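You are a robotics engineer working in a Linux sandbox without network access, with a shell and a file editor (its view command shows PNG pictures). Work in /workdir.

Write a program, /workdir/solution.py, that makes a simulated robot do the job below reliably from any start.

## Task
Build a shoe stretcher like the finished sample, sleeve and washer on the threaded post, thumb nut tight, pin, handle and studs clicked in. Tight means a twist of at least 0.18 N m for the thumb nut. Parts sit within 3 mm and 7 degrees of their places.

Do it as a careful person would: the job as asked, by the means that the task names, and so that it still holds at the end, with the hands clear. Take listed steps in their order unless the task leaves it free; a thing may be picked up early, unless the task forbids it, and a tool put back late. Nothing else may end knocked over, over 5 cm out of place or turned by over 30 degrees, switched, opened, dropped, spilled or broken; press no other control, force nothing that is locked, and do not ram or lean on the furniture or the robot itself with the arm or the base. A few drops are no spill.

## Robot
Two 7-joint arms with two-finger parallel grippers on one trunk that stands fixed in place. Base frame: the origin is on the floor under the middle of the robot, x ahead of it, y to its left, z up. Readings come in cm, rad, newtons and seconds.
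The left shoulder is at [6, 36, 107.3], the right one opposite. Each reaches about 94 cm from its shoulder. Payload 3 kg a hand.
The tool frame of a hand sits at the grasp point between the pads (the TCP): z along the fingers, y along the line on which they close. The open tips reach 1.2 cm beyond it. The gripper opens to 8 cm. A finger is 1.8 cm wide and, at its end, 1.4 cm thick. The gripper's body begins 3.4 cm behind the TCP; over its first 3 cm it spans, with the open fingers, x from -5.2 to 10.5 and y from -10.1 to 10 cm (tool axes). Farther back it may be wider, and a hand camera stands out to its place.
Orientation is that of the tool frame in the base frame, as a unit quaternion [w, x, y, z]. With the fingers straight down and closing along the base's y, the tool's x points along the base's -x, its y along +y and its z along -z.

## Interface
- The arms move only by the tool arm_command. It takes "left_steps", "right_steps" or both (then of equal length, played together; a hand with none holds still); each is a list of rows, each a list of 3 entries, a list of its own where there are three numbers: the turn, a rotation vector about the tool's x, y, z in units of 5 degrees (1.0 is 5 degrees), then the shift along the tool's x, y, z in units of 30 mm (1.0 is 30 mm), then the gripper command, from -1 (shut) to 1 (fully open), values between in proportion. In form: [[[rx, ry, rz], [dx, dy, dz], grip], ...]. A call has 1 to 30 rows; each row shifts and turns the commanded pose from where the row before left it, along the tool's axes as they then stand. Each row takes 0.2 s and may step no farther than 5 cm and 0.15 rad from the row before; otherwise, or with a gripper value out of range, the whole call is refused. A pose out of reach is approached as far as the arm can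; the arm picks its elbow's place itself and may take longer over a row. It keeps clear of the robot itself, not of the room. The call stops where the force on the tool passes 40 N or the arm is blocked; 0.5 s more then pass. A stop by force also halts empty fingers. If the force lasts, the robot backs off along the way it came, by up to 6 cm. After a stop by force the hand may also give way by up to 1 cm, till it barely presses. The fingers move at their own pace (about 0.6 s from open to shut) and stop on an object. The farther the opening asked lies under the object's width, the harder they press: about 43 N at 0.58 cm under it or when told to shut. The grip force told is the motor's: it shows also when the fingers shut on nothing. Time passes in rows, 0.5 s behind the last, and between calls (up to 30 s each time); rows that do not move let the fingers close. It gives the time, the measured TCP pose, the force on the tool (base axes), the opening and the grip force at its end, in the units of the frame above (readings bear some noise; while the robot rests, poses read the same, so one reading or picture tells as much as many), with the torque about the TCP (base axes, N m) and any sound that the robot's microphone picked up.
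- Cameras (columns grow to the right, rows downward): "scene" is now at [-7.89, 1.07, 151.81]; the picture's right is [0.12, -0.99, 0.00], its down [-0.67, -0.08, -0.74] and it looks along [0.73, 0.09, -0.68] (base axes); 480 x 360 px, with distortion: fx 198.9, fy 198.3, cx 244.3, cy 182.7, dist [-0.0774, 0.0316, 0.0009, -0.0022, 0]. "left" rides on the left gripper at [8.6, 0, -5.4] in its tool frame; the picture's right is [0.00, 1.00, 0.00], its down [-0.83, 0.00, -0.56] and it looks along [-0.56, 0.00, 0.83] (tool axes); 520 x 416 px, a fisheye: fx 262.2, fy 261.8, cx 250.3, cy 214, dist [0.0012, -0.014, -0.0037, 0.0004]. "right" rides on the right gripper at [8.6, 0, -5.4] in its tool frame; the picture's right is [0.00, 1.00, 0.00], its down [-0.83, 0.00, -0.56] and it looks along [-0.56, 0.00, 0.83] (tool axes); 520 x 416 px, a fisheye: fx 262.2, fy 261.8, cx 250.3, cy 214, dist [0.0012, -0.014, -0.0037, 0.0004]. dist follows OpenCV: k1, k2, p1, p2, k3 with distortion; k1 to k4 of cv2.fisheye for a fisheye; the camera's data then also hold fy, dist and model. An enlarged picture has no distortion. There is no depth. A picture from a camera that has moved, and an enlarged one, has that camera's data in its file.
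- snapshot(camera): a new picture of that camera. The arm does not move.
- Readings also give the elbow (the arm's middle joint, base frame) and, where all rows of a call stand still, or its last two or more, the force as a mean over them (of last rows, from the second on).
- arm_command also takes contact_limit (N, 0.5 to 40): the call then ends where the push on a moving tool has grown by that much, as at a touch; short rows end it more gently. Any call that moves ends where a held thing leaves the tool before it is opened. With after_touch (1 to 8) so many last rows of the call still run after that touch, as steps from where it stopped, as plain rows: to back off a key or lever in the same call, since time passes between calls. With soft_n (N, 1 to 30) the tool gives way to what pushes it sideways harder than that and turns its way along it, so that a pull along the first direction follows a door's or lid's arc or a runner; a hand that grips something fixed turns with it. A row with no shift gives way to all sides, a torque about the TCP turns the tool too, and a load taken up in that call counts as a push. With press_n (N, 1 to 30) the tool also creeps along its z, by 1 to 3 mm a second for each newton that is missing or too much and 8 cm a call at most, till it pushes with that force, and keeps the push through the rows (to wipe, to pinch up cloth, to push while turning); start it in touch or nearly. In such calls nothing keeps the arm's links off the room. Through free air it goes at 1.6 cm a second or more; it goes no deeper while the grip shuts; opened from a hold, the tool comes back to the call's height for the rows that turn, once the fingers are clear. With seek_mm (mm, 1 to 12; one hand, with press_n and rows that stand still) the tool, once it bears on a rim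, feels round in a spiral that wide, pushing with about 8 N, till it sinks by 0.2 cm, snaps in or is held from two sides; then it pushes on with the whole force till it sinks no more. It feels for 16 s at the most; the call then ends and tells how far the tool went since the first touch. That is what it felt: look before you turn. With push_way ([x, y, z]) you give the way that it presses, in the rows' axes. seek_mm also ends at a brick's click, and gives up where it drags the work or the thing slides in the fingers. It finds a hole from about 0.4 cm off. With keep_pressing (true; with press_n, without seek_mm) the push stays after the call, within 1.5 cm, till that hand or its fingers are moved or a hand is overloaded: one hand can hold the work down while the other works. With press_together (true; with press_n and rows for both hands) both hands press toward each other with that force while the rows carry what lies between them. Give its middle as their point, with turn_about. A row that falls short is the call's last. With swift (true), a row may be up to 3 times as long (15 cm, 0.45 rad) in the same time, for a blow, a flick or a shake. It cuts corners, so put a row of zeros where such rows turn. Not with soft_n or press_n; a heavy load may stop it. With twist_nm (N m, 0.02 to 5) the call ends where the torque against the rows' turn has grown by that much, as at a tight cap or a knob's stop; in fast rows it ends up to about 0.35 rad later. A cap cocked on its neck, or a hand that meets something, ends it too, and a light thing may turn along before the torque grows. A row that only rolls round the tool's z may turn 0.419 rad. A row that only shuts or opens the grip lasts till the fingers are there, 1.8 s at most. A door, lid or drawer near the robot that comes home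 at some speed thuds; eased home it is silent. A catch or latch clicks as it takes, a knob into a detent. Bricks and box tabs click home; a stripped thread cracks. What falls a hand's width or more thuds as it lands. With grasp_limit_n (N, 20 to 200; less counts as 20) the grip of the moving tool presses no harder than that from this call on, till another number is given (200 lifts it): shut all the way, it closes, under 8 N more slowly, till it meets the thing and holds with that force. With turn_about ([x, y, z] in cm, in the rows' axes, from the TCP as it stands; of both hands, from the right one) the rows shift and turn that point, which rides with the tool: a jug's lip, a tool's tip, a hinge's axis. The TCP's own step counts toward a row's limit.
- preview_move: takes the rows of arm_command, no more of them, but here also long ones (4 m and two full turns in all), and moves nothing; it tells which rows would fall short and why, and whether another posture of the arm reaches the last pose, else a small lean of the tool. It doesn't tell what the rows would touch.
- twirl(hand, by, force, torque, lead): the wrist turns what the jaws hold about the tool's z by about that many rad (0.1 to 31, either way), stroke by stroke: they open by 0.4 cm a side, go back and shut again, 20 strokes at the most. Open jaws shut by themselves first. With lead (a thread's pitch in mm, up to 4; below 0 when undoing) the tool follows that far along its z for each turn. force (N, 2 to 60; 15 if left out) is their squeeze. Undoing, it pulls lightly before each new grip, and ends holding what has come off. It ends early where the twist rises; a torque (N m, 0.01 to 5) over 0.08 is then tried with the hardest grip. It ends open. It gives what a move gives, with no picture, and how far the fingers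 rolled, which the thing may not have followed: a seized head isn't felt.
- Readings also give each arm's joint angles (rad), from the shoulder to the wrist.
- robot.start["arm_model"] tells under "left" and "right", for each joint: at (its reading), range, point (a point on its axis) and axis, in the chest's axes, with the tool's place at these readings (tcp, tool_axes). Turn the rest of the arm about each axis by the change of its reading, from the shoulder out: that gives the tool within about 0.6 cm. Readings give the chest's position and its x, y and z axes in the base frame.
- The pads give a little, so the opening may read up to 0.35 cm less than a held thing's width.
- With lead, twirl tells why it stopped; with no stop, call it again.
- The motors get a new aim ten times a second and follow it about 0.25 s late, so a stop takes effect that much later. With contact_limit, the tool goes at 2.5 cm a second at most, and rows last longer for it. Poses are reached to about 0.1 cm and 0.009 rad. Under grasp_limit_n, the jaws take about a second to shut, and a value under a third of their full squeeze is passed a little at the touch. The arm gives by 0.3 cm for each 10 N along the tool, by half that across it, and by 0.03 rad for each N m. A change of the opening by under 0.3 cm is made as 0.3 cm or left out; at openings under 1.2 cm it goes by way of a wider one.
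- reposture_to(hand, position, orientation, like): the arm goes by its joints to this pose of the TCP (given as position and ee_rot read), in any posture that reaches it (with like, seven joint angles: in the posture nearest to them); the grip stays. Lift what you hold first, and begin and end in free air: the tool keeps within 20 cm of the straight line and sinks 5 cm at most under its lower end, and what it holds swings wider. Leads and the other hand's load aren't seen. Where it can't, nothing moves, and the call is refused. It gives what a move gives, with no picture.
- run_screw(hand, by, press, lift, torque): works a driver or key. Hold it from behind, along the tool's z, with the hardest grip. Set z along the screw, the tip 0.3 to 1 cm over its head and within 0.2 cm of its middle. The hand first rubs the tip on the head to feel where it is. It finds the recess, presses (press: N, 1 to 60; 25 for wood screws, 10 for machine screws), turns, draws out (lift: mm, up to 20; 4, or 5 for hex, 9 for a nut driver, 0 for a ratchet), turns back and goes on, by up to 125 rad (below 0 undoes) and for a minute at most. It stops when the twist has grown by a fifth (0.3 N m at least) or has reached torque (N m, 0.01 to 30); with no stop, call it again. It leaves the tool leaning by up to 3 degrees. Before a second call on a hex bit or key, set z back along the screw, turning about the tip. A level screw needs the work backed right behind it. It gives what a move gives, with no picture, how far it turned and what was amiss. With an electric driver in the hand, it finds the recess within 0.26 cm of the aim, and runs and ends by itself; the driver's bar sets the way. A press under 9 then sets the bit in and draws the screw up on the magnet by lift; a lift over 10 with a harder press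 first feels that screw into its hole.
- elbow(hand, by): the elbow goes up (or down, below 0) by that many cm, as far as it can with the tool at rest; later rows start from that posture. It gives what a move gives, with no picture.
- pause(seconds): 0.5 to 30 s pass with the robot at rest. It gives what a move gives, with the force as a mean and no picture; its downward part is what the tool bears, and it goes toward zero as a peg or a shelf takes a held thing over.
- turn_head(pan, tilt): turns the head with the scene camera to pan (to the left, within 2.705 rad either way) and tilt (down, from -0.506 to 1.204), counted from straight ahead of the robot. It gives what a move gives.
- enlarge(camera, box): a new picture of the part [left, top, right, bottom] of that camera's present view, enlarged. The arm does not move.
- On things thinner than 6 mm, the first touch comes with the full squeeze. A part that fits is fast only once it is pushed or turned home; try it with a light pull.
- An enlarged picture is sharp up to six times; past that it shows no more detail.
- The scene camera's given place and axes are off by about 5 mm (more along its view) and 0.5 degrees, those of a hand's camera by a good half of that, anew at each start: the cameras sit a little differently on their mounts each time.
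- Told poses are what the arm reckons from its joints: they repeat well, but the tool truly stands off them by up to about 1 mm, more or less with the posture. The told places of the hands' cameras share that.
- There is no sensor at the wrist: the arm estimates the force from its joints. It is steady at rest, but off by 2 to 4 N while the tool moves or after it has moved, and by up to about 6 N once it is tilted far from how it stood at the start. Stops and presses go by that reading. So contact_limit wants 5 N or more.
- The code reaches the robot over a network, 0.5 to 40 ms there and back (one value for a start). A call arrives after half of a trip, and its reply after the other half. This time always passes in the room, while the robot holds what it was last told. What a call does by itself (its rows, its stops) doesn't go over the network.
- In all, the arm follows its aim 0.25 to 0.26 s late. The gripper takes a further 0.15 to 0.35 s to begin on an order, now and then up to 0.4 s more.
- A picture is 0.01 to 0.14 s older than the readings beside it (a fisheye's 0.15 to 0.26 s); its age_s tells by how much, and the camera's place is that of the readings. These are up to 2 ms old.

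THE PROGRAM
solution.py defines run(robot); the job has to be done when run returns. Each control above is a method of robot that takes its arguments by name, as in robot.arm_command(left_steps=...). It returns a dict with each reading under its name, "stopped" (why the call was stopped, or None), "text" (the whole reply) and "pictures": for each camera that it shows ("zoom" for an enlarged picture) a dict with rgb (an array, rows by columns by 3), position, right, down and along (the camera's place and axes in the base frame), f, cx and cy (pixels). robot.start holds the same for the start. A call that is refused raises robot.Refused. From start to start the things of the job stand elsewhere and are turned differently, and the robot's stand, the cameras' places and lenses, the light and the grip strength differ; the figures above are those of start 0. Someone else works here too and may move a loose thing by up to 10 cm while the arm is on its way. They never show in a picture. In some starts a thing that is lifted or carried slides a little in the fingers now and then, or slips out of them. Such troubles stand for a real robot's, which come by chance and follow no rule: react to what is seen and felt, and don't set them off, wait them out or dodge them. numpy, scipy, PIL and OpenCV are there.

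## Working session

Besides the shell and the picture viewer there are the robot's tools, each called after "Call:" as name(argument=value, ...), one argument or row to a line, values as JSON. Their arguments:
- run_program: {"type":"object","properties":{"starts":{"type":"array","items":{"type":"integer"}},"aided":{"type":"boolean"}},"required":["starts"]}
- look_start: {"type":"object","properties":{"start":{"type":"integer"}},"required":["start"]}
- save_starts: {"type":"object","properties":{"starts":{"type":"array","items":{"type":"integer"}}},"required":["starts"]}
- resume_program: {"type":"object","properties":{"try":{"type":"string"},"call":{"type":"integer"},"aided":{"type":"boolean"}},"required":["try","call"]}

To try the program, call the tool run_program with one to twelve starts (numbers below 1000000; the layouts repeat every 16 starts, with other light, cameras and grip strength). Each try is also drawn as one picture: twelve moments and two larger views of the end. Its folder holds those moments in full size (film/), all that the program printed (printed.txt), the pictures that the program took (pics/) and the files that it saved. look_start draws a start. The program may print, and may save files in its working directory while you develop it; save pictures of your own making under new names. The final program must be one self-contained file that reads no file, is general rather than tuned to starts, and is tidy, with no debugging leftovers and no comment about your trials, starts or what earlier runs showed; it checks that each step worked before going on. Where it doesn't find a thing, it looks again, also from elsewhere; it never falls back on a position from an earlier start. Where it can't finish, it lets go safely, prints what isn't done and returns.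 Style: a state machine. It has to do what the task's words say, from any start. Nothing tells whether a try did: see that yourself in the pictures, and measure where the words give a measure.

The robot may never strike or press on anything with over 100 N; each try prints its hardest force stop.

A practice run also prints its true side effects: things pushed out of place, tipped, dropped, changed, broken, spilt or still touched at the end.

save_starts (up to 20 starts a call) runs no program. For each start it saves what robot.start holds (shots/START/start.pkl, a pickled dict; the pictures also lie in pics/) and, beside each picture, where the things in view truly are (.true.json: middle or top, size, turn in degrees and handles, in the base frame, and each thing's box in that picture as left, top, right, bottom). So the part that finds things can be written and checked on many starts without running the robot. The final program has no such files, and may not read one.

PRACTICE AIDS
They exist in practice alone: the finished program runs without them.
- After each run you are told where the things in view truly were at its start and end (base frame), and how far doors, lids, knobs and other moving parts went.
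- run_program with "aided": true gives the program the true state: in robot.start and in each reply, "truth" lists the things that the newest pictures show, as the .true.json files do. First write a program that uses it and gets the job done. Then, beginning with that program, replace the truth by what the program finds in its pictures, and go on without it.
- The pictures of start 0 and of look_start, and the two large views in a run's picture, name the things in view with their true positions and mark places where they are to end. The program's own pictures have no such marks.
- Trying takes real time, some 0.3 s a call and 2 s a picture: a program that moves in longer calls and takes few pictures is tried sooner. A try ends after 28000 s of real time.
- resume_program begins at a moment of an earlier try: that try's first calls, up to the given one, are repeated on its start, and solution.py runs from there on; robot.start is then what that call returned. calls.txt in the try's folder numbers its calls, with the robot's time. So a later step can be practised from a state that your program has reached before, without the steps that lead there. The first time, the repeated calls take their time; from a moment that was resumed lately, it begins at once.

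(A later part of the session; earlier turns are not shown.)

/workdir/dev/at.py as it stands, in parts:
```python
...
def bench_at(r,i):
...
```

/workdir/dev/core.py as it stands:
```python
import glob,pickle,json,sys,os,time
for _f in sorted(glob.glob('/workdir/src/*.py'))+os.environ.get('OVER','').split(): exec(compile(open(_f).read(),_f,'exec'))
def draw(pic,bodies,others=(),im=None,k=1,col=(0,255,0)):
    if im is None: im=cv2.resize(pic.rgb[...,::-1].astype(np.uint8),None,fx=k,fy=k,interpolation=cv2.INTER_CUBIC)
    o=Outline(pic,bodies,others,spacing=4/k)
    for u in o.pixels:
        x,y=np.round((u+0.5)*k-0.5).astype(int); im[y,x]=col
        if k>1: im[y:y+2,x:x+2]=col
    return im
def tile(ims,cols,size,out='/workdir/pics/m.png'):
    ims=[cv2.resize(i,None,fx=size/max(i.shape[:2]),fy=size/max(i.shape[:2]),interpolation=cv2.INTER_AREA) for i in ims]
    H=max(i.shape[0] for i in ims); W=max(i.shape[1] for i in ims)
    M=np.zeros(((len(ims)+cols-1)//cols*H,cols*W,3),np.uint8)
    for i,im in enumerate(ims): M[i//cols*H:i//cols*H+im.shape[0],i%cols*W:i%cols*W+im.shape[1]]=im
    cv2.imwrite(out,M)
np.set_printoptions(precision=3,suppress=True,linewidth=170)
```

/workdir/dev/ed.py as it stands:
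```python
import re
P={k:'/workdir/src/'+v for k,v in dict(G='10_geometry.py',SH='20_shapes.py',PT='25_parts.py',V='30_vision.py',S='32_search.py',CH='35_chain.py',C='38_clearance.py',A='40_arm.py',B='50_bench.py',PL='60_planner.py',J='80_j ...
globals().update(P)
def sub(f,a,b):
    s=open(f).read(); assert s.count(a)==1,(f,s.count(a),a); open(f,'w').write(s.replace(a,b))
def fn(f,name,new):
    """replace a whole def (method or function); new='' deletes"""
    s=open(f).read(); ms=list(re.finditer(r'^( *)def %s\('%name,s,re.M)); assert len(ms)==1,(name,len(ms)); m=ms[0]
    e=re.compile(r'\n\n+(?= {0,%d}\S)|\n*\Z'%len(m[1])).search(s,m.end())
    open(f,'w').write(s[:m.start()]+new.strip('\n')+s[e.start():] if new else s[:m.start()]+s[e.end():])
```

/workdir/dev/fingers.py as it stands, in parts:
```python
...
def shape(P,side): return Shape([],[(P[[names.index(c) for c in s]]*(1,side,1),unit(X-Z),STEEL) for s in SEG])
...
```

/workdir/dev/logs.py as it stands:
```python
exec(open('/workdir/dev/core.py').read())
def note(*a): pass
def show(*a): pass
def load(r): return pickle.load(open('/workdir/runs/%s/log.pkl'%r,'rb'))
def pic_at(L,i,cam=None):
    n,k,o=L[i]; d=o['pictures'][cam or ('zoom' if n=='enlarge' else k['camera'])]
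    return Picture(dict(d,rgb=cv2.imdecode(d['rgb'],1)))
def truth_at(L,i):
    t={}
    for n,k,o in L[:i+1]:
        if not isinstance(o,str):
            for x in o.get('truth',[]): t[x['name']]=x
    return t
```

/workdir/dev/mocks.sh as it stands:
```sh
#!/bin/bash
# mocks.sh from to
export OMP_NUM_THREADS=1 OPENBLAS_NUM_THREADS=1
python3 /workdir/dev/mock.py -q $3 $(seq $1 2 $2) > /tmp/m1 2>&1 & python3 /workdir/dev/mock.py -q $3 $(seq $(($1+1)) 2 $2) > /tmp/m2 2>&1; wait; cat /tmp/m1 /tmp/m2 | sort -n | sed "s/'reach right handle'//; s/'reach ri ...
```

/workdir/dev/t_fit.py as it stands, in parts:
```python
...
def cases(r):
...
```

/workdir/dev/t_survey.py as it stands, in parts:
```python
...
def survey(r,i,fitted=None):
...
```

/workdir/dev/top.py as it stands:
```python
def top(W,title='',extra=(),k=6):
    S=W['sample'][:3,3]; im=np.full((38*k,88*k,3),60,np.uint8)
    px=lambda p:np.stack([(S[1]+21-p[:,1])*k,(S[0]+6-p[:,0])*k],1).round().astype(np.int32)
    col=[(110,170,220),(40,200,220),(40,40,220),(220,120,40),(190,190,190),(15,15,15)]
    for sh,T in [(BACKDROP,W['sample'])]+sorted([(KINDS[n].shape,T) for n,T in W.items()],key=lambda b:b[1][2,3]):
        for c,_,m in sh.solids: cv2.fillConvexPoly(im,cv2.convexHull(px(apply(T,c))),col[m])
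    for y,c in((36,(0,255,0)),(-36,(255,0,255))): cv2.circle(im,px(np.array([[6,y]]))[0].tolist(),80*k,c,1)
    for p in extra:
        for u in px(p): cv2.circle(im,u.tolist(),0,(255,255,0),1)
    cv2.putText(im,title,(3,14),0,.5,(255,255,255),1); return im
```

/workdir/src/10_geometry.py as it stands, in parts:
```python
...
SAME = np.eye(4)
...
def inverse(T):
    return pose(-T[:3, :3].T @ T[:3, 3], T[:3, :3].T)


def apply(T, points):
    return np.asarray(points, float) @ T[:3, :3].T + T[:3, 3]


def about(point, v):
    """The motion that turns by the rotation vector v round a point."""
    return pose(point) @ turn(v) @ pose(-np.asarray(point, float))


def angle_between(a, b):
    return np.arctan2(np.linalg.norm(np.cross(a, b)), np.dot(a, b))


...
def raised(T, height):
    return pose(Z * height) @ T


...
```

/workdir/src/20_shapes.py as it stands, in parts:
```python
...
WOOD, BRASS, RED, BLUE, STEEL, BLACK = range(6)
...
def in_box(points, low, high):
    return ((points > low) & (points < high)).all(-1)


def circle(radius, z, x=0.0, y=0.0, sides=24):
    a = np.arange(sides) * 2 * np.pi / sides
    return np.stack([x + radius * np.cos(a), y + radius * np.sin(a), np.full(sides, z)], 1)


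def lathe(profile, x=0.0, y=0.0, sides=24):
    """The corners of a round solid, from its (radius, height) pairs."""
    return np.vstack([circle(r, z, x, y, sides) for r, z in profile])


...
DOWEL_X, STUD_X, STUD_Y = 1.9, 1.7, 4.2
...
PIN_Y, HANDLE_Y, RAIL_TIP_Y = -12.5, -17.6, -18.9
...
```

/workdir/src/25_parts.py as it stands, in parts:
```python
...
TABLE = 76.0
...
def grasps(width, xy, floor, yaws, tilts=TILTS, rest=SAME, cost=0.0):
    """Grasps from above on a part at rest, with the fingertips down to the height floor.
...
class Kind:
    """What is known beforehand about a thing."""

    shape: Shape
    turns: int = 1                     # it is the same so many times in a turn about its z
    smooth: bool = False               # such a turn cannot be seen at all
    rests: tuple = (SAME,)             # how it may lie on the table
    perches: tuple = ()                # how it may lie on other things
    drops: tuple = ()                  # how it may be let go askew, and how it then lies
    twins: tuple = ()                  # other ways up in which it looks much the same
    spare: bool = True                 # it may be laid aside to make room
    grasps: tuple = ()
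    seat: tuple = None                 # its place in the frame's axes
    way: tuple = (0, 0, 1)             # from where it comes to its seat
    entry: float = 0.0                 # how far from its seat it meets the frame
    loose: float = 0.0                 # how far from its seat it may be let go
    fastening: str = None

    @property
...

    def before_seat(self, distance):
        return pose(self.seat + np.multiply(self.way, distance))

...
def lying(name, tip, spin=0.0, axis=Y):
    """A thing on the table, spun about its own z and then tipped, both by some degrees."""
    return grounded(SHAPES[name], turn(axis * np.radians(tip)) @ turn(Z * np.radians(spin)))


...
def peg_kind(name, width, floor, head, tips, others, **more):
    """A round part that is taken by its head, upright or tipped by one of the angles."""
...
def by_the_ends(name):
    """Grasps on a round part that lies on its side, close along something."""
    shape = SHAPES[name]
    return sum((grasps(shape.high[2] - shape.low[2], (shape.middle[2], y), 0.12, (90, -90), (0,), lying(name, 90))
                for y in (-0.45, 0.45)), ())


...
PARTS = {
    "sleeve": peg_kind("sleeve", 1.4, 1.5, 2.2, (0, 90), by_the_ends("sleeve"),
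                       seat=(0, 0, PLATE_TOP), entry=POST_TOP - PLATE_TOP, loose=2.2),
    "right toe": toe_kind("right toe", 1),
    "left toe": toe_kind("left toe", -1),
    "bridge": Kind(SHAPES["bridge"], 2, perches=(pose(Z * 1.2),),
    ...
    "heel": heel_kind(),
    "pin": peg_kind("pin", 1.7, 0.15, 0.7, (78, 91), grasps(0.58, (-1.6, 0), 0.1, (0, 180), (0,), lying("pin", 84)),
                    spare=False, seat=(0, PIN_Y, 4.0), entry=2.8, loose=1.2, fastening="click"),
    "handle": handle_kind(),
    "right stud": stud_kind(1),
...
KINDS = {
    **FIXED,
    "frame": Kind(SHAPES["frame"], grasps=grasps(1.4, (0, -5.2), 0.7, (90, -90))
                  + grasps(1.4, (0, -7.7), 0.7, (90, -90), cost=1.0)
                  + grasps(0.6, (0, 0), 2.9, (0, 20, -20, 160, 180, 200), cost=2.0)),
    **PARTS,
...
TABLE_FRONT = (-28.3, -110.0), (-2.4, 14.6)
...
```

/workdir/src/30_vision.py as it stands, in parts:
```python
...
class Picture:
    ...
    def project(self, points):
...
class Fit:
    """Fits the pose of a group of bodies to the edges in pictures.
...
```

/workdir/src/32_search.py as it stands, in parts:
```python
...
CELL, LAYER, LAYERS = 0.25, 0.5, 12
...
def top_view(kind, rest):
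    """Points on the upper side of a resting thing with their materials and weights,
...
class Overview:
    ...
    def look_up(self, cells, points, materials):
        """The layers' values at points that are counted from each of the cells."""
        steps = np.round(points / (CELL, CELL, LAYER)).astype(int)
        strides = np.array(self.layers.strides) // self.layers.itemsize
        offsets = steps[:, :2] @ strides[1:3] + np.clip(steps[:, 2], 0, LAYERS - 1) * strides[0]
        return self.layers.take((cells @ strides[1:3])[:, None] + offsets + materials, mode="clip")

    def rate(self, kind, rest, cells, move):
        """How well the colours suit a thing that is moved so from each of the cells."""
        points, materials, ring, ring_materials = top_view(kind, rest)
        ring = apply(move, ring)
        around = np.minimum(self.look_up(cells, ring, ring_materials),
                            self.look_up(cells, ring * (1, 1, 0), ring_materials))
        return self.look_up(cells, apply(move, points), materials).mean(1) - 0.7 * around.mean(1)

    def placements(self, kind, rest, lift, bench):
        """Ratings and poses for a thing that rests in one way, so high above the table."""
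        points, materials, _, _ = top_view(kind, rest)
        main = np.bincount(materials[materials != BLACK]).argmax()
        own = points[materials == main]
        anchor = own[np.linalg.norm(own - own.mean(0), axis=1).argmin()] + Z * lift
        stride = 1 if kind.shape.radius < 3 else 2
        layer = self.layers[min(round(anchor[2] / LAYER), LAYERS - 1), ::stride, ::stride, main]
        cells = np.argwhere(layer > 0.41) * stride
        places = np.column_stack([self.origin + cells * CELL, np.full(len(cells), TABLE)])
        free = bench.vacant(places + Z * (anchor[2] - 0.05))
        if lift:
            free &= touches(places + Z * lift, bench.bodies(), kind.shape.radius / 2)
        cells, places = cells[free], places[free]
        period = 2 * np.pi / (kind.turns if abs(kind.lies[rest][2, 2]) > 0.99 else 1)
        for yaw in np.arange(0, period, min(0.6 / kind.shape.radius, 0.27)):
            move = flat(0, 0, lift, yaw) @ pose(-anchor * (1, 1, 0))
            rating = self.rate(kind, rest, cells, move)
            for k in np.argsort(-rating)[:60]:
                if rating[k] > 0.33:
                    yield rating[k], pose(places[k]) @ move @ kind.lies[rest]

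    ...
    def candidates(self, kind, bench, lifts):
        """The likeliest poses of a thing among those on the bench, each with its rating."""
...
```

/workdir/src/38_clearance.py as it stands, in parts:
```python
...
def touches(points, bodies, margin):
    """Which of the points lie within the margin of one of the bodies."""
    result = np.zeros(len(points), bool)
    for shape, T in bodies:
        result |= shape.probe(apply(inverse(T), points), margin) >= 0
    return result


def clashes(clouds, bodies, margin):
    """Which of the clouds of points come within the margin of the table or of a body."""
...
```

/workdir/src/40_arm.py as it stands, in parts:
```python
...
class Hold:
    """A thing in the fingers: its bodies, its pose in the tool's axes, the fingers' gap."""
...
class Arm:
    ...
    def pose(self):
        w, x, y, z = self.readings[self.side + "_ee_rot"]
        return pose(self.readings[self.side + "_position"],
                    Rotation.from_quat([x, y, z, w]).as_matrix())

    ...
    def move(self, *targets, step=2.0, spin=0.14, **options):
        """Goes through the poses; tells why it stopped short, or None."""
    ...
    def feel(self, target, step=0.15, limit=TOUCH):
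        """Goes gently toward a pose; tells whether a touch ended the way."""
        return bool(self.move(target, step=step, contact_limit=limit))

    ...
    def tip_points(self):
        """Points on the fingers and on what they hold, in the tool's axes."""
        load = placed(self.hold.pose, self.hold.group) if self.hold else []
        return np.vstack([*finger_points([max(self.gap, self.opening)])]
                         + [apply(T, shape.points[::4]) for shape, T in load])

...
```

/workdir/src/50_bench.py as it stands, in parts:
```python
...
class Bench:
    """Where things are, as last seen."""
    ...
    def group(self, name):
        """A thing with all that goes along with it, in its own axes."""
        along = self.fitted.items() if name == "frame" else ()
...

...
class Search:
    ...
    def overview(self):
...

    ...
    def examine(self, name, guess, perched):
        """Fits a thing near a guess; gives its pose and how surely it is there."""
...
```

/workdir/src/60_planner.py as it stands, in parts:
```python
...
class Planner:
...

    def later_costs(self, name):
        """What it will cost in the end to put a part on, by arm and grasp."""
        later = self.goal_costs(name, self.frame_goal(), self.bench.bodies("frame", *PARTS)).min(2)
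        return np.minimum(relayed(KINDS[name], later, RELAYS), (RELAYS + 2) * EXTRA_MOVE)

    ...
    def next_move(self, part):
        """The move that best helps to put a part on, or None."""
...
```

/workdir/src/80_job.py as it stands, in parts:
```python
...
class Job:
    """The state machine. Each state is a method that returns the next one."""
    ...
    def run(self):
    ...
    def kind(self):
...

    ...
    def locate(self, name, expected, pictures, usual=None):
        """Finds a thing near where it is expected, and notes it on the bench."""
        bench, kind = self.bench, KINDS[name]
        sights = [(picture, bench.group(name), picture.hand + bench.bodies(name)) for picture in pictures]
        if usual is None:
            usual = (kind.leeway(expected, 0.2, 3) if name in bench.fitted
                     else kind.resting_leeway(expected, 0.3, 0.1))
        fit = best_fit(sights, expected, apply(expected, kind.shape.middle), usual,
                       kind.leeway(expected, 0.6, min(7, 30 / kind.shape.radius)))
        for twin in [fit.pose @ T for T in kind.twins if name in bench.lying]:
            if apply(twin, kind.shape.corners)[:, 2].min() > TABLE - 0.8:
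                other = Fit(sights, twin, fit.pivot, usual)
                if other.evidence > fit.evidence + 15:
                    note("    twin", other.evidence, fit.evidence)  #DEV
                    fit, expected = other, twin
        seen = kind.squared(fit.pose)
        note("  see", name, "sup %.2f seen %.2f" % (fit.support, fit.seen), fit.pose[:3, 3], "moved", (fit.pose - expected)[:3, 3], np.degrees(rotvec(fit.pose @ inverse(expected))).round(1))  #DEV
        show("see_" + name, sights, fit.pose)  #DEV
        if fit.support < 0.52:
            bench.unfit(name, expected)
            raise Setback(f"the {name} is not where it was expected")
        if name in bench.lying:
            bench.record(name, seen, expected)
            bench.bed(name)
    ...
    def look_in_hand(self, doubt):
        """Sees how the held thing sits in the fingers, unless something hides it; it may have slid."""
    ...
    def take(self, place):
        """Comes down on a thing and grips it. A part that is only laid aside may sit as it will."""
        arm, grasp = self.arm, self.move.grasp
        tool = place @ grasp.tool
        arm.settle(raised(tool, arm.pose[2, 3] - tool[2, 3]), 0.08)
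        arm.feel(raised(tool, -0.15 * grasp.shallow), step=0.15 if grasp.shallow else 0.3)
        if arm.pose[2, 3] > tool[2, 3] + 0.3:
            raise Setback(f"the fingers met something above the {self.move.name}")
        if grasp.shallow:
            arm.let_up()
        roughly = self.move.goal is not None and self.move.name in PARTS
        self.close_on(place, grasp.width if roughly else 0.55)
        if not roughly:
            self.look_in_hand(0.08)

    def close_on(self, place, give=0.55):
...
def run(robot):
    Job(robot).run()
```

```bash
cd /workdir && cat > /tmp/e.py <<'EOF'
exec(open('/workdir/dev/ed.py').read())
fn(PT,'stud_kind','''
def stud_kind(side):
    """From its round end, a stud looks much the same however it leans."""
    leans = np.vstack([circle(0.28, 0, sides=6), circle(0.56, 0, sides=12)])
    return peg_kind("stud", 1.8, 0.13, 1.1, (90, 51, 124, 180), by_the_ends("stud"), spare=False,
                    twins=tuple(about(Z * 0.55, lean) for lean in leans),
                    seat=(side * STUD_X, STUD_Y, 3.1), entry=0.9, loose=0.5, fastening="click")
''')
EOF
python3 /tmp/e.py; cat > dev/t_loc.py <<'EOF'
"""t_loc.py part-substring run...: redo Job.locate of the fetch looks"""
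__name__='x'; exec(open('/workdir/dev/t_fit.py').read())
np.set_printoptions(precision=2,suppress=True,linewidth=200)
out=[]
def note(*a):
    if a[0]=='  see': out.append(a[2])
    if a[0]=='    twin': out.append('twin %d>%d'%a[1:])
for r in sys.argv[2:]:
    BS=pickle.load(open('/workdir/runs/%s/benches.pkl'%r,'rb'))
    for i,st,part,see,f,pics,W,done in cases(r):
        if not see or sys.argv[1] not in part: continue
        j=Job.__new__(Job); b=j.bench=Bench(); x=[x for c,x in BS if c<=i][-1]; b.lying,b.fitted,b.extent=dict(x[0]),dict(x[1]),x[2]
        if part not in b.lying: continue
        j.frame=b.lying['frame']; out.clear(); t=time.time(); E=b.lying[part]
        try: s=j.locate(part,E,pics); res='%s tip %.0f (was %.0f) turned %.0f'%(s[:3,3],np.degrees(np.arccos(min(s[2,2],1))),np.degrees(np.arccos(min(E[2,2],1))),np.degrees(angle_between(s[:3,2],E[:3,2])))
        except Setback as e: res='SETBACK'
        print(r[9:],i,part,'was %.2f'%f[0],out[-2:],res,'%.1fs'%(time.time()-t),flush=True)
EOF
export OMP_NUM_THREADS=1 OPENBLAS_NUM_THREADS=1; (python3 dev/t_loc.py stud 034_start129 034_start140 > /tmp/a 2>&1 &  python3 dev/t_loc.py stud 034_start141 034_start134 > /tmp/b 2>&1; wait; cat /tmp/a /tmp/b)
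```

```text
129 489 right stud was 1.00 ['sup 1.00 seen 0.94'] [62.07 -5.38 78.19] tip 0 (was 0) turned 0 2.9s
129 522 right stud was 0.94 ['sup 0.94 seen 1.00'] [78.33 -6.44 76.77] tip 90 (was 90) turned 0 2.6s
129 566 left stud was 1.00 ['sup 1.00 seen 0.94'] [61.9  -0.68 78.18] tip 0 (was 0) turned 0 2.7s
129 599 left stud was 0.56 ['twin 90>40', 'sup 0.89 seen 1.00'] [66.18  3.96 76.9 ] tip 6 (was 44) turned 39 3.9s
129 660 left stud was 0.43 ['twin 28>-3', 'sup 0.61 seen 0.94'] [67.8  19.89 79.71] tip 35 (was 16) turned 51 3.0s
129 684 left stud was 0.97 ['sup 0.95 seen 1.00'] [67.76 19.96 79.78] tip 52 (was 51) turned 1 2.5s
140 567 right stud was 1.00 ['sup 1.00 seen 0.95'] [53.    9.15 78.22] tip 0 (was 0) turned 0 2.7s
140 601 right stud was 0.38 ['twin 96>30', 'sup 0.89 seen 1.00'] [57.29  6.12 76.82] tip 3 (was 55) turned 52 3.2s
140 625 right stud was 0.58 ['twin 115>20', 'sup 0.97 seen 1.00'] [57.15  6.26 76.8 ] tip 0 (was 51) turned 51 2.9s
140 650 right stud was 0.57 ['twin 68>18', 'sup 0.79 seen 1.00'] [60.05  4.78 76.78] tip 9 (was 48) turned 40 3.1s
140 686 right stud was 0.99 ['sup 0.99 seen 1.00'] [70.06  1.41 76.74] tip 51 (was 51) turned 1 3.2s
140 725 right stud was 0.97 ['sup 0.97 seen 0.62'] [67.66 -9.82 77.29] tip 162 (was 162) turned 1 2.8s
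141 512 right stud was 1.00 ['sup 1.00 seen 0.74'] [63.18  5.68 78.15] tip 0 (was 0) turned 0 2.8s
141 547 right stud was 0.41 ['twin 1>-20', 'sup 0.50 seen 1.00'] SETBACK 3.0s
141 573 right stud was 0.94 ['sup 0.94 seen 0.90'] [68.04 12.   76.66] tip 51 (was 51) turned 0 2.6s
141 581 right stud was 0.99 ['sup 0.99 seen 1.00'] [67.96 11.97 76.68] tip 51 (was 51) turned 0 2.6s
141 606 right stud was 0.98 ['sup 0.98 seen 1.00'] [62.9  14.88 76.72] tip 52 (was 51) turned 1 2.6s
141 637 left stud was 1.00 ['sup 1.00 seen 0.74'] [62.96 10.39 78.16] tip 0 (was 0) turned 0 3.0s
141 671 left stud was 0.43 ['twin 6>-11', 'sup 0.52 seen 0.72'] [65.98 11.2  76.53] tip 37 (was 51) turned 19 2.8s
141 695 left stud was 0.86 ['twin 97>2', 'sup 0.85 seen 0.75'] [65.6  11.05 76.83] tip 90 (was 107) turned 17 3.2s
141 723 left stud was 0.90 ['sup 0.90 seen 1.00'] [65.61 11.1  76.85] tip 90 (was 90) turned 1 3.2s
141 747 left stud was 0.87 ['sup 0.87 seen 1.00'] [63.18 14.7  76.84] tip 90 (was 90) turned 0 3.9s
134 524 right stud was 1.00 ['sup 1.00 seen 0.94'] [66.71  8.34 78.22] tip 0 (was 0) turned 0 2.6s
134 558 right stud was 1.00 ['sup 0.98 seen 0.52'] [69.39 12.4  77.32] tip 180 (was 180) turned 0 3.1s
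134 589 right stud was 0.92 ['sup 0.91 seen 0.68'] [69.55 14.63 76.77] tip 52 (was 51) turned 1 2.9s
134 618 right stud was 0.58 ['sup 0.57 seen 0.86'] [68.86 16.26 76.74] tip 31 (was 33) turned 8 3.2s
134 650 right stud was 1.00 ['sup 1.00 seen 1.00'] [69.05 15.97 76.78] tip 52 (was 51) turned 1 3.6s
134 674 right stud was 0.98 ['sup 0.98 seen 1.00'] [80.61 14.22 76.81] tip 52 (was 51) turned 1 3.6s
134 704 left stud was 1.00 ['sup 1.00 seen 0.94'] [65.99 13.14 78.23] tip 0 (was 0) turned 0 4.1s
134 738 left stud was 0.97 ['sup 0.95 seen 1.00'] [65.11 19.14 77.34] tip 162 (was 161) turned 2 4.4s
134 761 left stud was 0.90 ['sup 0.90 seen 1.00'] [ 66.52 -19.79  77.19] tip 126 (was 124) turned 2 5.2s
134 787 left stud was 1.00 ['sup 1.00 seen 1.00'] [74.74 -7.87 76.82] tip 52 (was 51) turned 2 3.6s
```

```bash
cd /workdir && cat > /tmp/e.py <<'EOF'
exec(open('/workdir/dev/ed.py').read())
sub(PT,"""                    twins=tuple(about(Z * 0.55, lean) for lean in leans),
""","""                    perches=(lying("stud", 0),), twins=tuple(about(Z * 0.55, lean) for lean in leans),
""")
sub(PT,"# how it may lie on other things","# how else it may be found: on other things, or on a tip")
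sub(PT,"""    "pin": peg_kind("pin", 1.7, 0.15, 0.7, (78, 91), grasps(0.58, (-1.6, 0), 0.1, (0, 180), (0,), lying("pin", 84)),
                    spare=False, seat=(0, PIN_Y, 4.0), entry=2.8, loose=1.2, fastening="click"),
""","""    "pin": pin_kind(),
""")
sub(PT,"""def stud_kind(side):""",'''def pin_kind():
    """A pin that stands on its head is first laid on its side."""
    by_the_shank = grasps(0.58, (-1.6, 0), 0.1, (0, 180), (0,), lying("pin", 84))
    return peg_kind("pin", 1.7, 0.15, 0.7, (78, 91, 180), by_the_shank, spare=False,
                    drops=((lying("pin", 110), lying("pin", 91)),),
                    seat=(0, PIN_Y, 4.0), entry=2.8, loose=1.2, fastening="click")


def stud_kind(side):''')
sub(PL,"""    def later_costs(self, name):""",'''    def way_out(self, name, arm):
        """The sideways shift that frees a part which an arm has gripped under the frame, or None."""
        shifts, bodies = lathe([(1.5, 0), (3, 0)], sides=16), self.bench.bodies(name)
        points = apply(arm.pose @ arm.hold.pose, KINDS[name].shape.points)
        rising = np.vstack([points + Z * rise for rise in np.arange(0.4, 2.5, 0.4)])
        frame = [(KINDS["frame"].shape, self.bench.lying["frame"])]
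        if name == "frame" or name in self.bench.fitted or not touches(rising, frame, -0.1).any():
            return None
        tips = apply(raised(arm.pose, 0.2), arm.tip_points())
        swept = np.hstack([tips + share * shifts[:, None] for share in (0.35, 0.7, 1.0)])
        free = ~clashes(rising + shifts[:, None], frame, 0.3) & ~clashes(swept, bodies, -0.15)
        return pose(shifts[free.argmax()]) if free.any() else None

    def later_costs(self, name):''')
sub(J,"""        if not roughly:
            self.look_in_hand(0.08)
""","""        if (shift := self.planner.way_out(self.move.name, arm)) is not None:
            arm.feel(shift @ raised(arm.pose, 0.1), step=0.4)
        if not roughly:
            self.look_in_hand(0.08)
""")
EOF
python3 /tmp/e.py; cat dev/t_survey.py; export OMP_NUM_THREADS=1 OPENBLAS_NUM_THREADS=1
cat > /tmp/t.py <<'EOF'
exec(open('/workdir/dev/at.py').read())
b,p=bench_at('034_start129',225); k=KINDS['pin']
b.lying['pin'][:3,3]=(68.69,-6.04,76.85)
m=p.next_move('pin'); a=m.arm; T=m.origin@m.grasp.tool; print(T[:3,3],T[:3,2],m.goal and m.goal[1][:3,3])
x,y,z,w=Rotation.from_matrix(T[:3,:3]).as_quat(); a.readings.update({a.side+'_position':T[:3,3],a.side+'_ee_rot':[w,x,y,z],a.side+'_finger_gap':1.57}); a.opening=0
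a.hold=Hold(b.group('pin'),inverse(m.grasp.tool),1.57)
s=p.way_out('pin',a); print(s if s is None else s[:3,3], b.lying['frame'][:3,3], m.origin[:3,2])
EOF
python3 /tmp/t.py; grep -n -E "found pin" runs/034_start135/notes.txt | cut -c1-120;  grep -E "found right stud" runs/034_start140/notes.txt | tail -5| cut -c1-120
```

```text
"""t_survey.py run:call[:name] ... : redo the survey that ends at that call (zooms from the log, else cut from the whole picture)"""
import sys; A=sys.argv[1:]; sys.argv=['x']; __name__='x'
exec(open('/workdir/dev/t_fit.py').read())
def survey(r,i,fitted=None):
    L=load(r); j=i
    while L[j][0] in('enlarge','snapshot','pause'): j-=1
    rd=dict(L[0][2])
    for n,k,o in L[1:j+1]:
        if n not in('enlarge','snapshot') and not isinstance(o,str): rd.update(o)
    class R:
        class Refused(Exception): pass
        def __getattr__(s,n):
            def f(**k):
                c=[x for x in L[j+1:i+1] if x[0]==n and x[1]['camera']==k['camera']]
                o=min(c,key=lambda x:np.abs(np.subtract(x[1].get('box',0),k.get('box',0))).sum(),default=None)
                if n=='enlarge' and (o is None or np.abs(np.subtract(o[1]['box'],k['box'])).max()>20):
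                    d=[x for x in L[j+1:i+1] if x[0]=='snapshot' and x[1]['camera']==k['camera']][0][2]['pictures'][k['camera']]; d=dict(d,rgb=cv2.imdecode(d['rgb'],1)); w=Picture(d); b=k['box']
                    q=(np.array([[b[0],b[1]],[b[2],b[1]],[b[0],b[3]],[b[2],b[3]]])-w.centre)/w.focal; a=np.linalg.norm(q,axis=1,keepdims=True); q*=np.tan(np.minimum(a,1.1))/a; lo=q.min(0); f=260/np.ptp(q,axis=0).max()
                    g=np.stack(np.meshgrid(np.arange(260),np.arange(260)),2)/f+lo; px=w.project(apply(w.camera,np.dstack([g,np.ones((260,260))])))
                    return {'pictures':{'zoom':dict(d,rgb=cv2.remap(d['rgb'],px.astype(np.float32),None,cv2.INTER_CUBIC),f=f,fy=f,cx=-lo[0]*f,cy=-lo[1]*f,model=None)}}
                return dict(o[2],pictures={c:dict(p,rgb=cv2.imdecode(p['rgb'],1)) for c,p in o[2]['pictures'].items()})
            return f
    arms=[Arm(R(),s,rd) for s in('left','right')]; b=Bench()
    for l in open('/workdir/runs/%s/notes.txt'%r):
        m=re.match(r'\[(\d+) (\d+)s\] +(.*)',l)
        if not m or int(m[1])>i: continue
        x=m[3]; f=[float(v) for v in re.findall(r'-?\d+\.?\d*',x)]
        if x.startswith('calibrate'): arms[x.split()[1]=='right'].mount=pose(f[1:4],CAMERA_MOUNT[:3,:3])
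        if x.startswith('CHECK') and 'True' in x: n=x[6:x.rindex(' left ')]; b.fit(n,pose(PARTS[n].seat))
        mm=re.match(r'found (sample|peg block|frame|rest block) ',x)
        if mm: b.lying[mm[1]]=flat(f[1],f[2],76,np.radians(f[4]))
    return Search(b,arms),L
if A:
  for a in A:
    r,i,*nm=a.split(':'); s,L=survey(r,int(i)); t=time.time()
    note=lambda *a:print(*a) if a[1] in nm else print(a[1],a[2],end=', ')
    print('missing',s.renew(nm),'%.0fs'%(time.time()-t)); print([(t['centre'],t['yaw'],t['tilt']) for t in truth_at(L,int(i)).values() if nm and nm[0].split()[-1] in t['name']])
[67.93 -5.87 77.52] [ 0.24 -0.05 -0.97] [61.27 11.26 76.83]
[-1.06  1.06  0.  ] [72.23 -0.79 76.  ] [-0.98  0.22 -0.  ]
20:[51 27s]   found pin 1.07 [63.15 -0.03 78.78] -90 up [-0. -0.  1.] False
58:[104 96s]   found pin 1.08 [63.2  -0.   78.83] -90 up [-0. -0.  1.] False
110:[171 171s]   found pin 1.06 [63.15 -0.03 78.78] -90 up [-0.  0.  1.] False
207:[238 239s]   found pin 0.69 [68.15  3.39 77.14] 134 up [-0.95  0.    0.3 ] False
239:[267 271s]   found pin 0.84 [68.04  3.57 77.41] 107 up [-0.81  0.    0.59] True
296:[295 298s]   found pin 0.85 [68.34  3.31 76.67] -58 up [0.37 0.21 0.9 ] True
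[463 608s]   found right stud 1.00 [52.92  9.17 78.19] -88 up [-0. -0.  1.] False
[593 776s]   found right stud 0.96 [57.38  5.95 76.95] 138 up [-0.82  0.    0.57] False
[614 815s]   found right stud 0.90 [57.27  5.9  76.95] 142 up [-0.67  0.39  0.64] False
[679 872s]   found right stud 0.99 [69.83  1.42 76.74] 143 up [-0.78  0.    0.62] False
[718 913s]   found right stud 0.92 [67.73 -9.88 77.32] 137 up [-0.16  0.27 -0.95] False
```

```bash
cd /workdir && export OMP_NUM_THREADS=1 OPENBLAS_NUM_THREADS=1; (python3 dev/t_survey.py 034_start135:238:pin 034_start135:267:pin 034_start135:295:pin 034_start129:225:pin > /tmp/a 2>&1 & python3 dev/t_survey.py "034_start140:593:right stud" "034_start140:614:right stud" "034_start129:592:left stud" > /tmp/b 2>&1; wait; cat /tmp/a /tmp/b | grep -o -E "found .*|missing.*|^\[.*|Error.*" | cut -c1-160); grep -n "odd" dev/mock.py | cut -c1-260
```

```text
found pin 0.93 [ 84.722 -36.974  78.228] -53 up [-0.671 -0.387 -0.633] True
missing [] 25s
[([68.1, 3.4, 78.0], -13.0, 180)]
found pin 0.69 [63.952  0.285 78.789] -90 up [-0. -0.  1.] False
missing [] 29s
[([68.1, 3.4, 78.0], -13.0, 180)]
found pin 0.81 [ 84.707 -37.619  78.246] -49 up [-0.667 -0.385 -0.638] True
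missing [] 19s
[([68.1, 3.4, 78.0], -13.0, 180)]
found pin 0.75 [ 84.959 -15.472  78.6  ] 46 up [-0.656  0.379 -0.653] True
missing [] 12s
[([69.5, -6.2, 76.9], 76.0, 92)]
found right stud 1.00 [52.627 14.061 78.172] -88 up [0.    0.001 1.   ] False
missing [] 9s
[([57.2, 6.1, 77.0], -89.0, 0)]
found right stud 1.00 [52.637 14.009 78.19 ] -88 up [ 0. -0.  1.] False
missing [] 7s
[([57.2, 6.1, 77.0], -89.0, 0)]
found left stud 0.99 [66.136  4.071 76.931] 0 up [-0.  0.  1.] False
missing [] 9s
[([70.2, 17.5, 79.3], 0.0, 0)]
33:    odd=''
38:        r=np.random.default_rng(k); n,i=ODDS[k%len(ODDS)]; s.W=W=world(k%16); j=s.job; b,p=j.bench,j.planner; s.odd='%s:%d'%(n,i)
43:                if p.on_table(q[None])[0] and touches(q,b.bodies(n),-.1).any(): W[n]=b.lying[n]=fall(n,T,b.bodies(n),r); s.odd+=' z%.1f'%(apply(W[n],KINDS[n].shape.corners)[:,2].min()-76); break
107:    print(k,R.odd,'TODO %s'%R.job.todo[:1] if R.job.todo else 'ok','%.0fs cpu %.0f'%(R.t,time.time()-t),R.bad or '',' '.join(o),flush=True)
```

```bash
cd /workdir && export OMP_NUM_THREADS=1 OPENBLAS_NUM_THREADS=1; cat > /tmp/t.py <<'EOF'
import sys; sys.argv=['x']
exec(open('/workdir/dev/t_survey.py').read())
np.set_printoptions(precision=2,suppress=True,linewidth=200)
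BS=pickle.load(open('/workdir/runs/034_start135/benches.pkl','rb')); ims=[]
for i in (238,267,295):
    s,L=survey('034_start135',i); x=[x for c,x in BS if c<=i][-1]; b=s.bench; b.lying,b.fitted=dict(x[0]),dict(x[1]); b.lying.pop('pin')
    c=s.overview.candidates(KINDS['pin'],b,(0,))
    print(i,[(round(float(r),2),T[:3,3].round(1).tolist(),round(T[2,2],1)) for r,T in c if T[2,2]<-.9])
    T=pose((68.1,3.4,76))@KINDS['pin'].rests[2]
    cell=np.round((T[:2,3]-s.overview.origin)/CELL).astype(int)[None]
    pts,mats,ring,rm=top_view(KINDS['pin'],2); v=s.overview.look_up(cell,pts,mats)[0]
    print('  rate',s.overview.rate(KINDS['pin'],2,cell,SAME),'steel',v[mats==STEEL].mean(),'black',v[mats==BLACK].mean(),'examine',s.examine('pin',T,False)[1])
    for w in s.wholes:
        u=w.project(T[None,:3,3])[0].astype(int); im=np.pad(w.rgb,((40,40),(40,40),(0,0)))[u[1]:u[1]+80,u[0]:u[0]+80]
        if im.shape[:2]==(80,80): ims.append(cv2.resize(im,(200,200),interpolation=cv2.INTER_CUBIC)[...,::-1])
cv2.imwrite('/workdir/pics/m.png',np.hstack(ims))
EOF
python3 /tmp/t.py
```

```text
238 [(1.0, [83.3, -36.3, 77.2], np.float64(-1.0)), (1.0, [82.5, -55.8, 77.2], np.float64(-1.0)), (1.0, [83.3, -39.0, 77.2], np.float64(-1.0)), (1.0, [83.0, -37.8, 77.2], np.float64(-1.0))]
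  rate [0.89] steel 0.64905876 black 0.97528976 examine 0.7424242424242424
267 [(1.0, [83.4, -36.3, 77.2], np.float64(-1.0)), (1.0, [82.4, -7.0, 77.2], np.float64(-1.0)), (1.0, [83.4, -57.3, 77.2], np.float64(-1.0)), (1.0, [83.4, -56.0, 77.2], np.float64(-1.0))]
  rate [0.87] steel 0.4621677 black 0.9798337 examine 0.859375
295 [(1.0, [82.2, -39.7, 77.2], np.float64(-1.0)), (1.0, [83.2, -38.7, 77.2], np.float64(-1.0)), (1.0, [82.4, -54.4, 77.2], np.float64(-1.0)), (1.0, [83.2, -42.9, 77.2], np.float64(-1.0))]
  rate [0.85] steel 0.70043564 black 0.8902505 examine 0.75
```

View /workdir/pics/m.png

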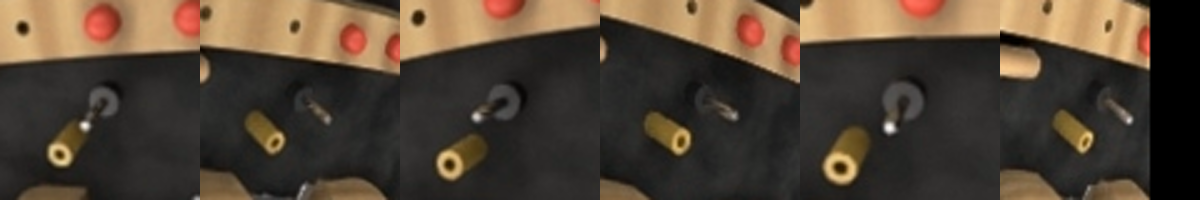

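```bash
cd /workdir && cat > /tmp/e.py <<'EOF'
exec(open('/workdir/dev/ed.py').read())
fn(B,'vacant','''
    def vacant(self, points, room=0.0):
        """Which points lie over the table, with some room in front of the sample, and in no known thing."""
        free, (low, high) = ~touches(points, self.bodies(), 0.1), np.array(TABLE_FRONT)
        if "sample" in self.lying:
            free &= in_box(apply(inverse(self.lying["sample"]), points)[:, :2], low, high - (room, 0))
        return free
''')
sub(S,"""        free = bench.vacant(places + Z * (anchor[2] - 0.05))
""","""        # Against the white labels behind the table, any high point looks like steel.
        free = bench.vacant(places + Z * (anchor[2] - 0.05), max(anchor[2] - 1.6, 0) * (main == STEEL))
""")
EOF
python3 /tmp/e.py; export OMP_NUM_THREADS=1 OPENBLAS_NUM_THREADS=1; python3 /tmp/t.py | sed 's/np.float64//g'; grep -n "ODDS" dev/mock.py | head -2 | cut -c1-250
```

```text
238 [(1.0, [65.5, 33.7, 77.2], (-1.0)), (0.96, [81.0, -13.3, 77.2], (-1.0)), (0.95, [81.0, -12.0, 77.2], (-1.0)), (0.94, [58.3, 33.4, 77.2], (-1.0))]
  rate [0.89] steel 0.64905876 black 0.97528976 examine 0.7424242424242424
267 [(1.0, [64.2, 33.0, 77.2], (-1.0)), (1.0, [61.9, 33.0, 77.2], (-1.0)), (1.0, [59.9, 33.0, 77.2], (-1.0)), (1.0, [71.2, 33.0, 77.2], (-1.0))]
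  rate [0.87] steel 0.4621677 black 0.9798337 examine 0.859375
295 [(0.98, [71.2, 32.3, 77.2], (-1.0)), (0.96, [70.2, 31.6, 77.2], (-1.0)), (0.96, [80.9, 32.6, 77.2], (-1.0)), (0.96, [70.7, 33.3, 77.2], (-1.0))]
  rate [0.85] steel 0.70043564 black 0.8902505 examine 0.75
14:ODD='-d' in sys.argv; ODDS=[(n,i) for n,K in PARTS.items() for i,T in enumerate(K.rests) if (n,i)!=('left stud',2)]
38:        r=np.random.default_rng(k); n,i=ODDS[k%len(ODDS)]; s.W=W=world(k%16); j=s.job; b,p=j.bench,j.planner; s.odd='%s:%d'%(n,i)
```

```bash
cd /workdir && cp dev/backup/src_032/32_search.py src/32_search.py && cat > /tmp/e.py <<'EOF'
exec(open('/workdir/dev/ed.py').read())
fn(B,'vacant','''
    def vacant(self, points):
        """Which points lie over the table in front of the sample, and in no known thing."""
        free = ~touches(points, self.bodies(), 0.1)
        if "sample" in self.lying:
            free &= in_box(apply(inverse(self.lying["sample"]), points)[:, :2], *TABLE_FRONT)
        return free
''')
fn(S,'rate','''
    def rate(self, kind, rest, cells, move):
        """How well the colours suit a thing that is moved so from each of the cells.
        It has to stand out at its top or, unless it is slender, at its foot."""
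        points, materials, ring, ring_materials = top_view(kind, rest)
        slender = ring[:, 2].max() > 1.25 * np.ptp(ring[:, :2], axis=0).max()
        ring = apply(move, ring)
        around = np.minimum(self.look_up(cells, ring, ring_materials),
                            self.look_up(cells, ring * (1, 1, slender), ring_materials))
        return self.look_up(cells, apply(move, points), materials).mean(1) - 0.7 * around.mean(1)
''')
EOF
python3 /tmp/e.py; export OMP_NUM_THREADS=1 OPENBLAS_NUM_THREADS=1; cat >> /tmp/t.py <<'EOF'
print([(n,r,round(float(q[:,2].max()/np.ptp(q[:,:2],axis=0).max()),2)) for n,k in KINDS.items() for r in range(len(k.lies)) for q in [top_view(k,r)[2]] if q[:,2].max()>.8*np.ptp(q[:,:2],axis=0).max()])
print([(i,x) for i,x in enumerate((n,i) for n,K in PARTS.items() for i,T in enumerate(K.rests) if (n,i)!=('left stud',2)) if x[0] in('pin','left stud')])
EOF
python3 /tmp/t.py | sed 's/np.float64//g'
```

```text
238 [(0.97, [65.5, 34.0, 77.2], (-1.0)), (0.92, [83.0, -24.1, 77.2], (-1.0)), (0.9, [83.0, -42.3, 77.2], (-1.0)), (0.89, [83.3, -20.5, 77.2], (-1.0))]
  rate [0.84] steel 0.64905876 black 0.97528976 examine 0.7424242424242424
267 [(1.0, [71.2, 33.2, 77.2], (-1.0)), (0.89, [67.4, 33.5, 77.2], (-1.0)), (0.89, [83.4, -42.0, 77.2], (-1.0)), (0.88, [82.9, -24.0, 77.2], (-1.0))]
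  rate [0.81] steel 0.4621677 black 0.9798337 examine 0.859375
295 [(0.92, [82.7, -42.9, 77.2], (-1.0)), (0.91, [82.7, -24.9, 77.2], (-1.0)), (0.89, [68.9, -5.9, 77.2], (-1.0)), (0.88, [83.2, -61.2, 77.2], (-1.0))]
  rate [0.78] steel 0.70043564 black 0.8902505 examine 0.75
[('sleeve', 0, 1.13), ('washer', 1, 0.88), ('heel', 2, 0.89), ('heel', 3, 0.89), ('pin', 2, 1.43)]
[(24, ('pin', 0)), (25, ('pin', 1)), (26, ('pin', 2)), (32, ('left stud', 0)), (33, ('left stud', 1)), (34, ('left stud', 3))]
```

```bash
cd /workdir && cp dev/backup/src_032/32_search.py src/32_search.py && cat > /tmp/e.py <<'EOF'
exec(open('/workdir/dev/ed.py').read())
fn(PT,'pin_kind','''
def pin_kind():
    """A pin that stands on its head is first laid on its side."""
    on_head = lying("pin", 180)
    return peg_kind("pin", 1.7, 0.15, 0.7, (78, 91),
                    grasps(0.58, (-1.6, 0), 0.1, (0, 180), (0,), lying("pin", 84))
                    + grasps(1.7, (0, 0), 0.12, (0,), (-27, 45), on_head, 1.0),
                    drops=((lying("pin", 110), lying("pin", 91)),), stands=(on_head,), spare=False,
                    seat=(0, PIN_Y, 4.0), entry=2.8, loose=1.2, fastening="click")
''')
sub(PT,"""    spare: bool = True ""","""    stands: tuple = ()                 # how it may stand where from afar it seems to lie
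    spare: bool = True """)
sub(PT,"""    def before_seat(self, distance):""",'''    def mistaken_for(self, T):
        """Other poses that a loose thing may have when it seems to be at T."""
        poses = [T @ twin for twin in self.twins] + [pose((*T[:2, 3], TABLE)) @ S for S in self.stands]
        return [P for P in poses if apply(P, self.shape.corners)[:, 2].min() > TABLE - 0.8]

    def before_seat(self, distance):''')
sub(J,"""        for twin in [fit.pose @ T for T in kind.twins if name in bench.lying]:
            if apply(twin, kind.shape.corners)[:, 2].min() > TABLE - 0.8:
                other = Fit(sights, twin, fit.pivot, usual)
                if other.evidence > fit.evidence + 15:
                    note("    twin", other.evidence, fit.evidence)  #DEV
                    fit, expected = other, twin
""","""        for twin in kind.mistaken_for(fit.pose) if name in bench.lying else ():
            other = Fit(sights, twin, fit.pivot, usual)
            if other.evidence > fit.evidence + 15:
                note("    twin", other.evidence, fit.evidence)  #DEV
                fit, expected = other, twin
""")
EOF
python3 /tmp/e.py; export OMP_NUM_THREADS=1 OPENBLAS_NUM_THREADS=1; python3 dev/t_loc.py pin 034_start135 034_start140 034_start133 > /tmp/a 2>&1 &
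cat > /tmp/t.py <<'EOF'
exec(open('/workdir/dev/at.py').read())
b,p=bench_at('034_start135',238); k=KINDS['pin']
b.lying['pin']=pose((68.1,3.4,76))@k.stands[0]
for _ in range(4):
    m=p.next_move('pin'); T=m.origin@m.grasp.tool
    print(m.name,m.arm.side,[i for i,g in enumerate(KINDS[m.name].grasps) if g is m.grasp],T[:3,3],T[:3,2],m.goal and (m.goal[0][:3,3],m.goal[0][2,2],(m.goal[0]@m.grasp.tool)[:3,2:].T))
    if m.goal is None: break
    b.lying[m.name]=m.goal[1]
EOF
python3 /tmp/t.py; wait; cat /tmp/a
```

```text
pin left [29] [68.1   3.55 77.6 ] [ 0.   -0.45 -0.89] (array([61.77, 16.01, 77.15]), np.float64(-0.3420201433256687), array([[-0.68,  0.  , -0.73],
       [62.09, 16.01, 77.42]]))
pin right [21] [60.84 16.01 77.6 ] [ 0.71  0.   -0.71] None
135 206 pin was 0.99 ['sup 0.99 seen 0.77'] [63.11  0.   78.74] tip 0 (was 0) turned 0 0.3s
135 245 pin was 0.28 ['twin 176>-85', 'sup 0.96 seen 0.86'] [68.07  3.44 77.21] tip 180 (was 73) turned 108 0.6s
135 274 pin was 0.29 ['twin 200>-82', 'sup 0.90 seen 0.94'] [68.08  3.44 77.25] tip 179 (was 54) turned 126 0.7s
135 308 pin was 0.56 ['twin 178>79', 'sup 0.85 seen 0.99'] [68.09  3.38 77.23] tip 180 (was 5) turned 175 0.6s
135 315 pin was 0.60 ['twin 178>32', 'sup 0.91 seen 0.86'] [68.09  3.37 77.24] tip 180 (was 5) turned 175 0.6s
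140 226 pin was 0.97 ['sup 0.97 seen 0.78'] [53.43  4.35 78.79] tip 0 (was 0) turned 0 0.4s
140 290 pin was 0.83 ['sup 0.83 seen 1.00'] [57.51 -1.04 76.87] tip 92 (was 92) turned 0 0.6s
140 322 pin was 0.87 ['sup 0.86 seen 1.00'] [57.54 -1.03 76.89] tip 92 (was 92) turned 0 0.6s
140 354 pin was 0.89 ['sup 0.89 seen 0.92'] [57.58 -1.1  76.77] tip 92 (was 92) turned 1 0.4s
140 378 pin was 0.55 ['sup 0.57 seen 1.00'] [65.44  4.72 76.86] tip 92 (was 91) turned 2 0.6s
133 188 pin was 1.00 ['sup 0.99 seen 0.76'] [37.01  9.73 78.81] tip 0 (was 0) turned 0 0.3s
133 264 pin was 0.85 ['sup 0.84 seen 1.00'] [40.97 13.11 76.9 ] tip 92 (was 91) turned 1 0.6s
133 294 pin was 0.84 ['sup 0.78 seen 0.83'] [40.97 13.22 76.85] tip 92 (was 91) turned 1 0.6s
133 320 pin was 0.76 ['sup 0.76 seen 1.00'] [42.98  7.34 76.88] tip 92 (was 91) turned 1 0.6s
```

```bash
cd /workdir && cat > /tmp/e.py <<'EOF'
exec(open('/workdir/dev/ed.py').read())
sub(J,"""            arm.feel(shift @ raised(arm.pose, 0.1), step=0.4)
""","""            note("  way out", shift[:3, 3])  #DEV
            arm.feel(shift @ raised(arm.pose, 0.1), step=0.4)
""")
EOF
python3 /tmp/e.py; python3 build.py dev && sh dev/mocks.sh 0 15 | cut -c1-100 && python3 dev/replay.py 025_start25 | cut -c1-300; cp -r src dev/backup/src_1500
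```

```text
2571 lines
0  ok 390s cpu 34  57.4 sleev:L0>74,-2 frame:L1>69,10 heel:R10>76,-4 handl:R16>75,-10
1  ok 311s cpu 17  23.8 handl:R13>63,-32
2  ok 285s cpu 15  18.1
3  ok 336s cpu 40  368.6 frame:R1>72,3 handl:R15>62,17
4  ok 345s cpu 46  354.2 frame:R0>64,2 handl:L9>62,18
5  ok 307s cpu 18  27.3 handl:L13>47,-16
6  ok 409s cpu 40  1266.4 Ltoe:L4>65,-16 frame:L67>72,24 handl:R7>78,-7
7  ok 319s cpu 20  19.6 handl:R13>65,-22
8  ok 343s cpu 22  23.2 handl:R34>80,-26
9  ok 362s cpu 38  63.2 frame:R8>74,2 handl:R43>67,-24
10  ok 324s cpu 26  10.6 heel:R7>55,-31
11  ok 338s cpu 44  351.2 nut:R0>62,-14 frame:L7>57,14 handl:R31>56,-15
12  ok 313s cpu 20  20.9 handl:R19>58,-33
13  ok 320s cpu 23  28.0 handl:R22>74,-20
14  ok 311s cpu 16  26.0 handl:R16>64,-16
15  ok 319s cpu 43  349.9 frame:L42>60,7 handl:R7>58,-25
025_start25 sample .92, sample .99, peg block .98, frame .92, right toe .00, left toe .99, heel .96, bridge .97, rest block .00, right stud .00, left stud .00, handle .81, nut .99, sleeve .97, pin .08, washer .93, ('plan', 'frame', 'right')
```

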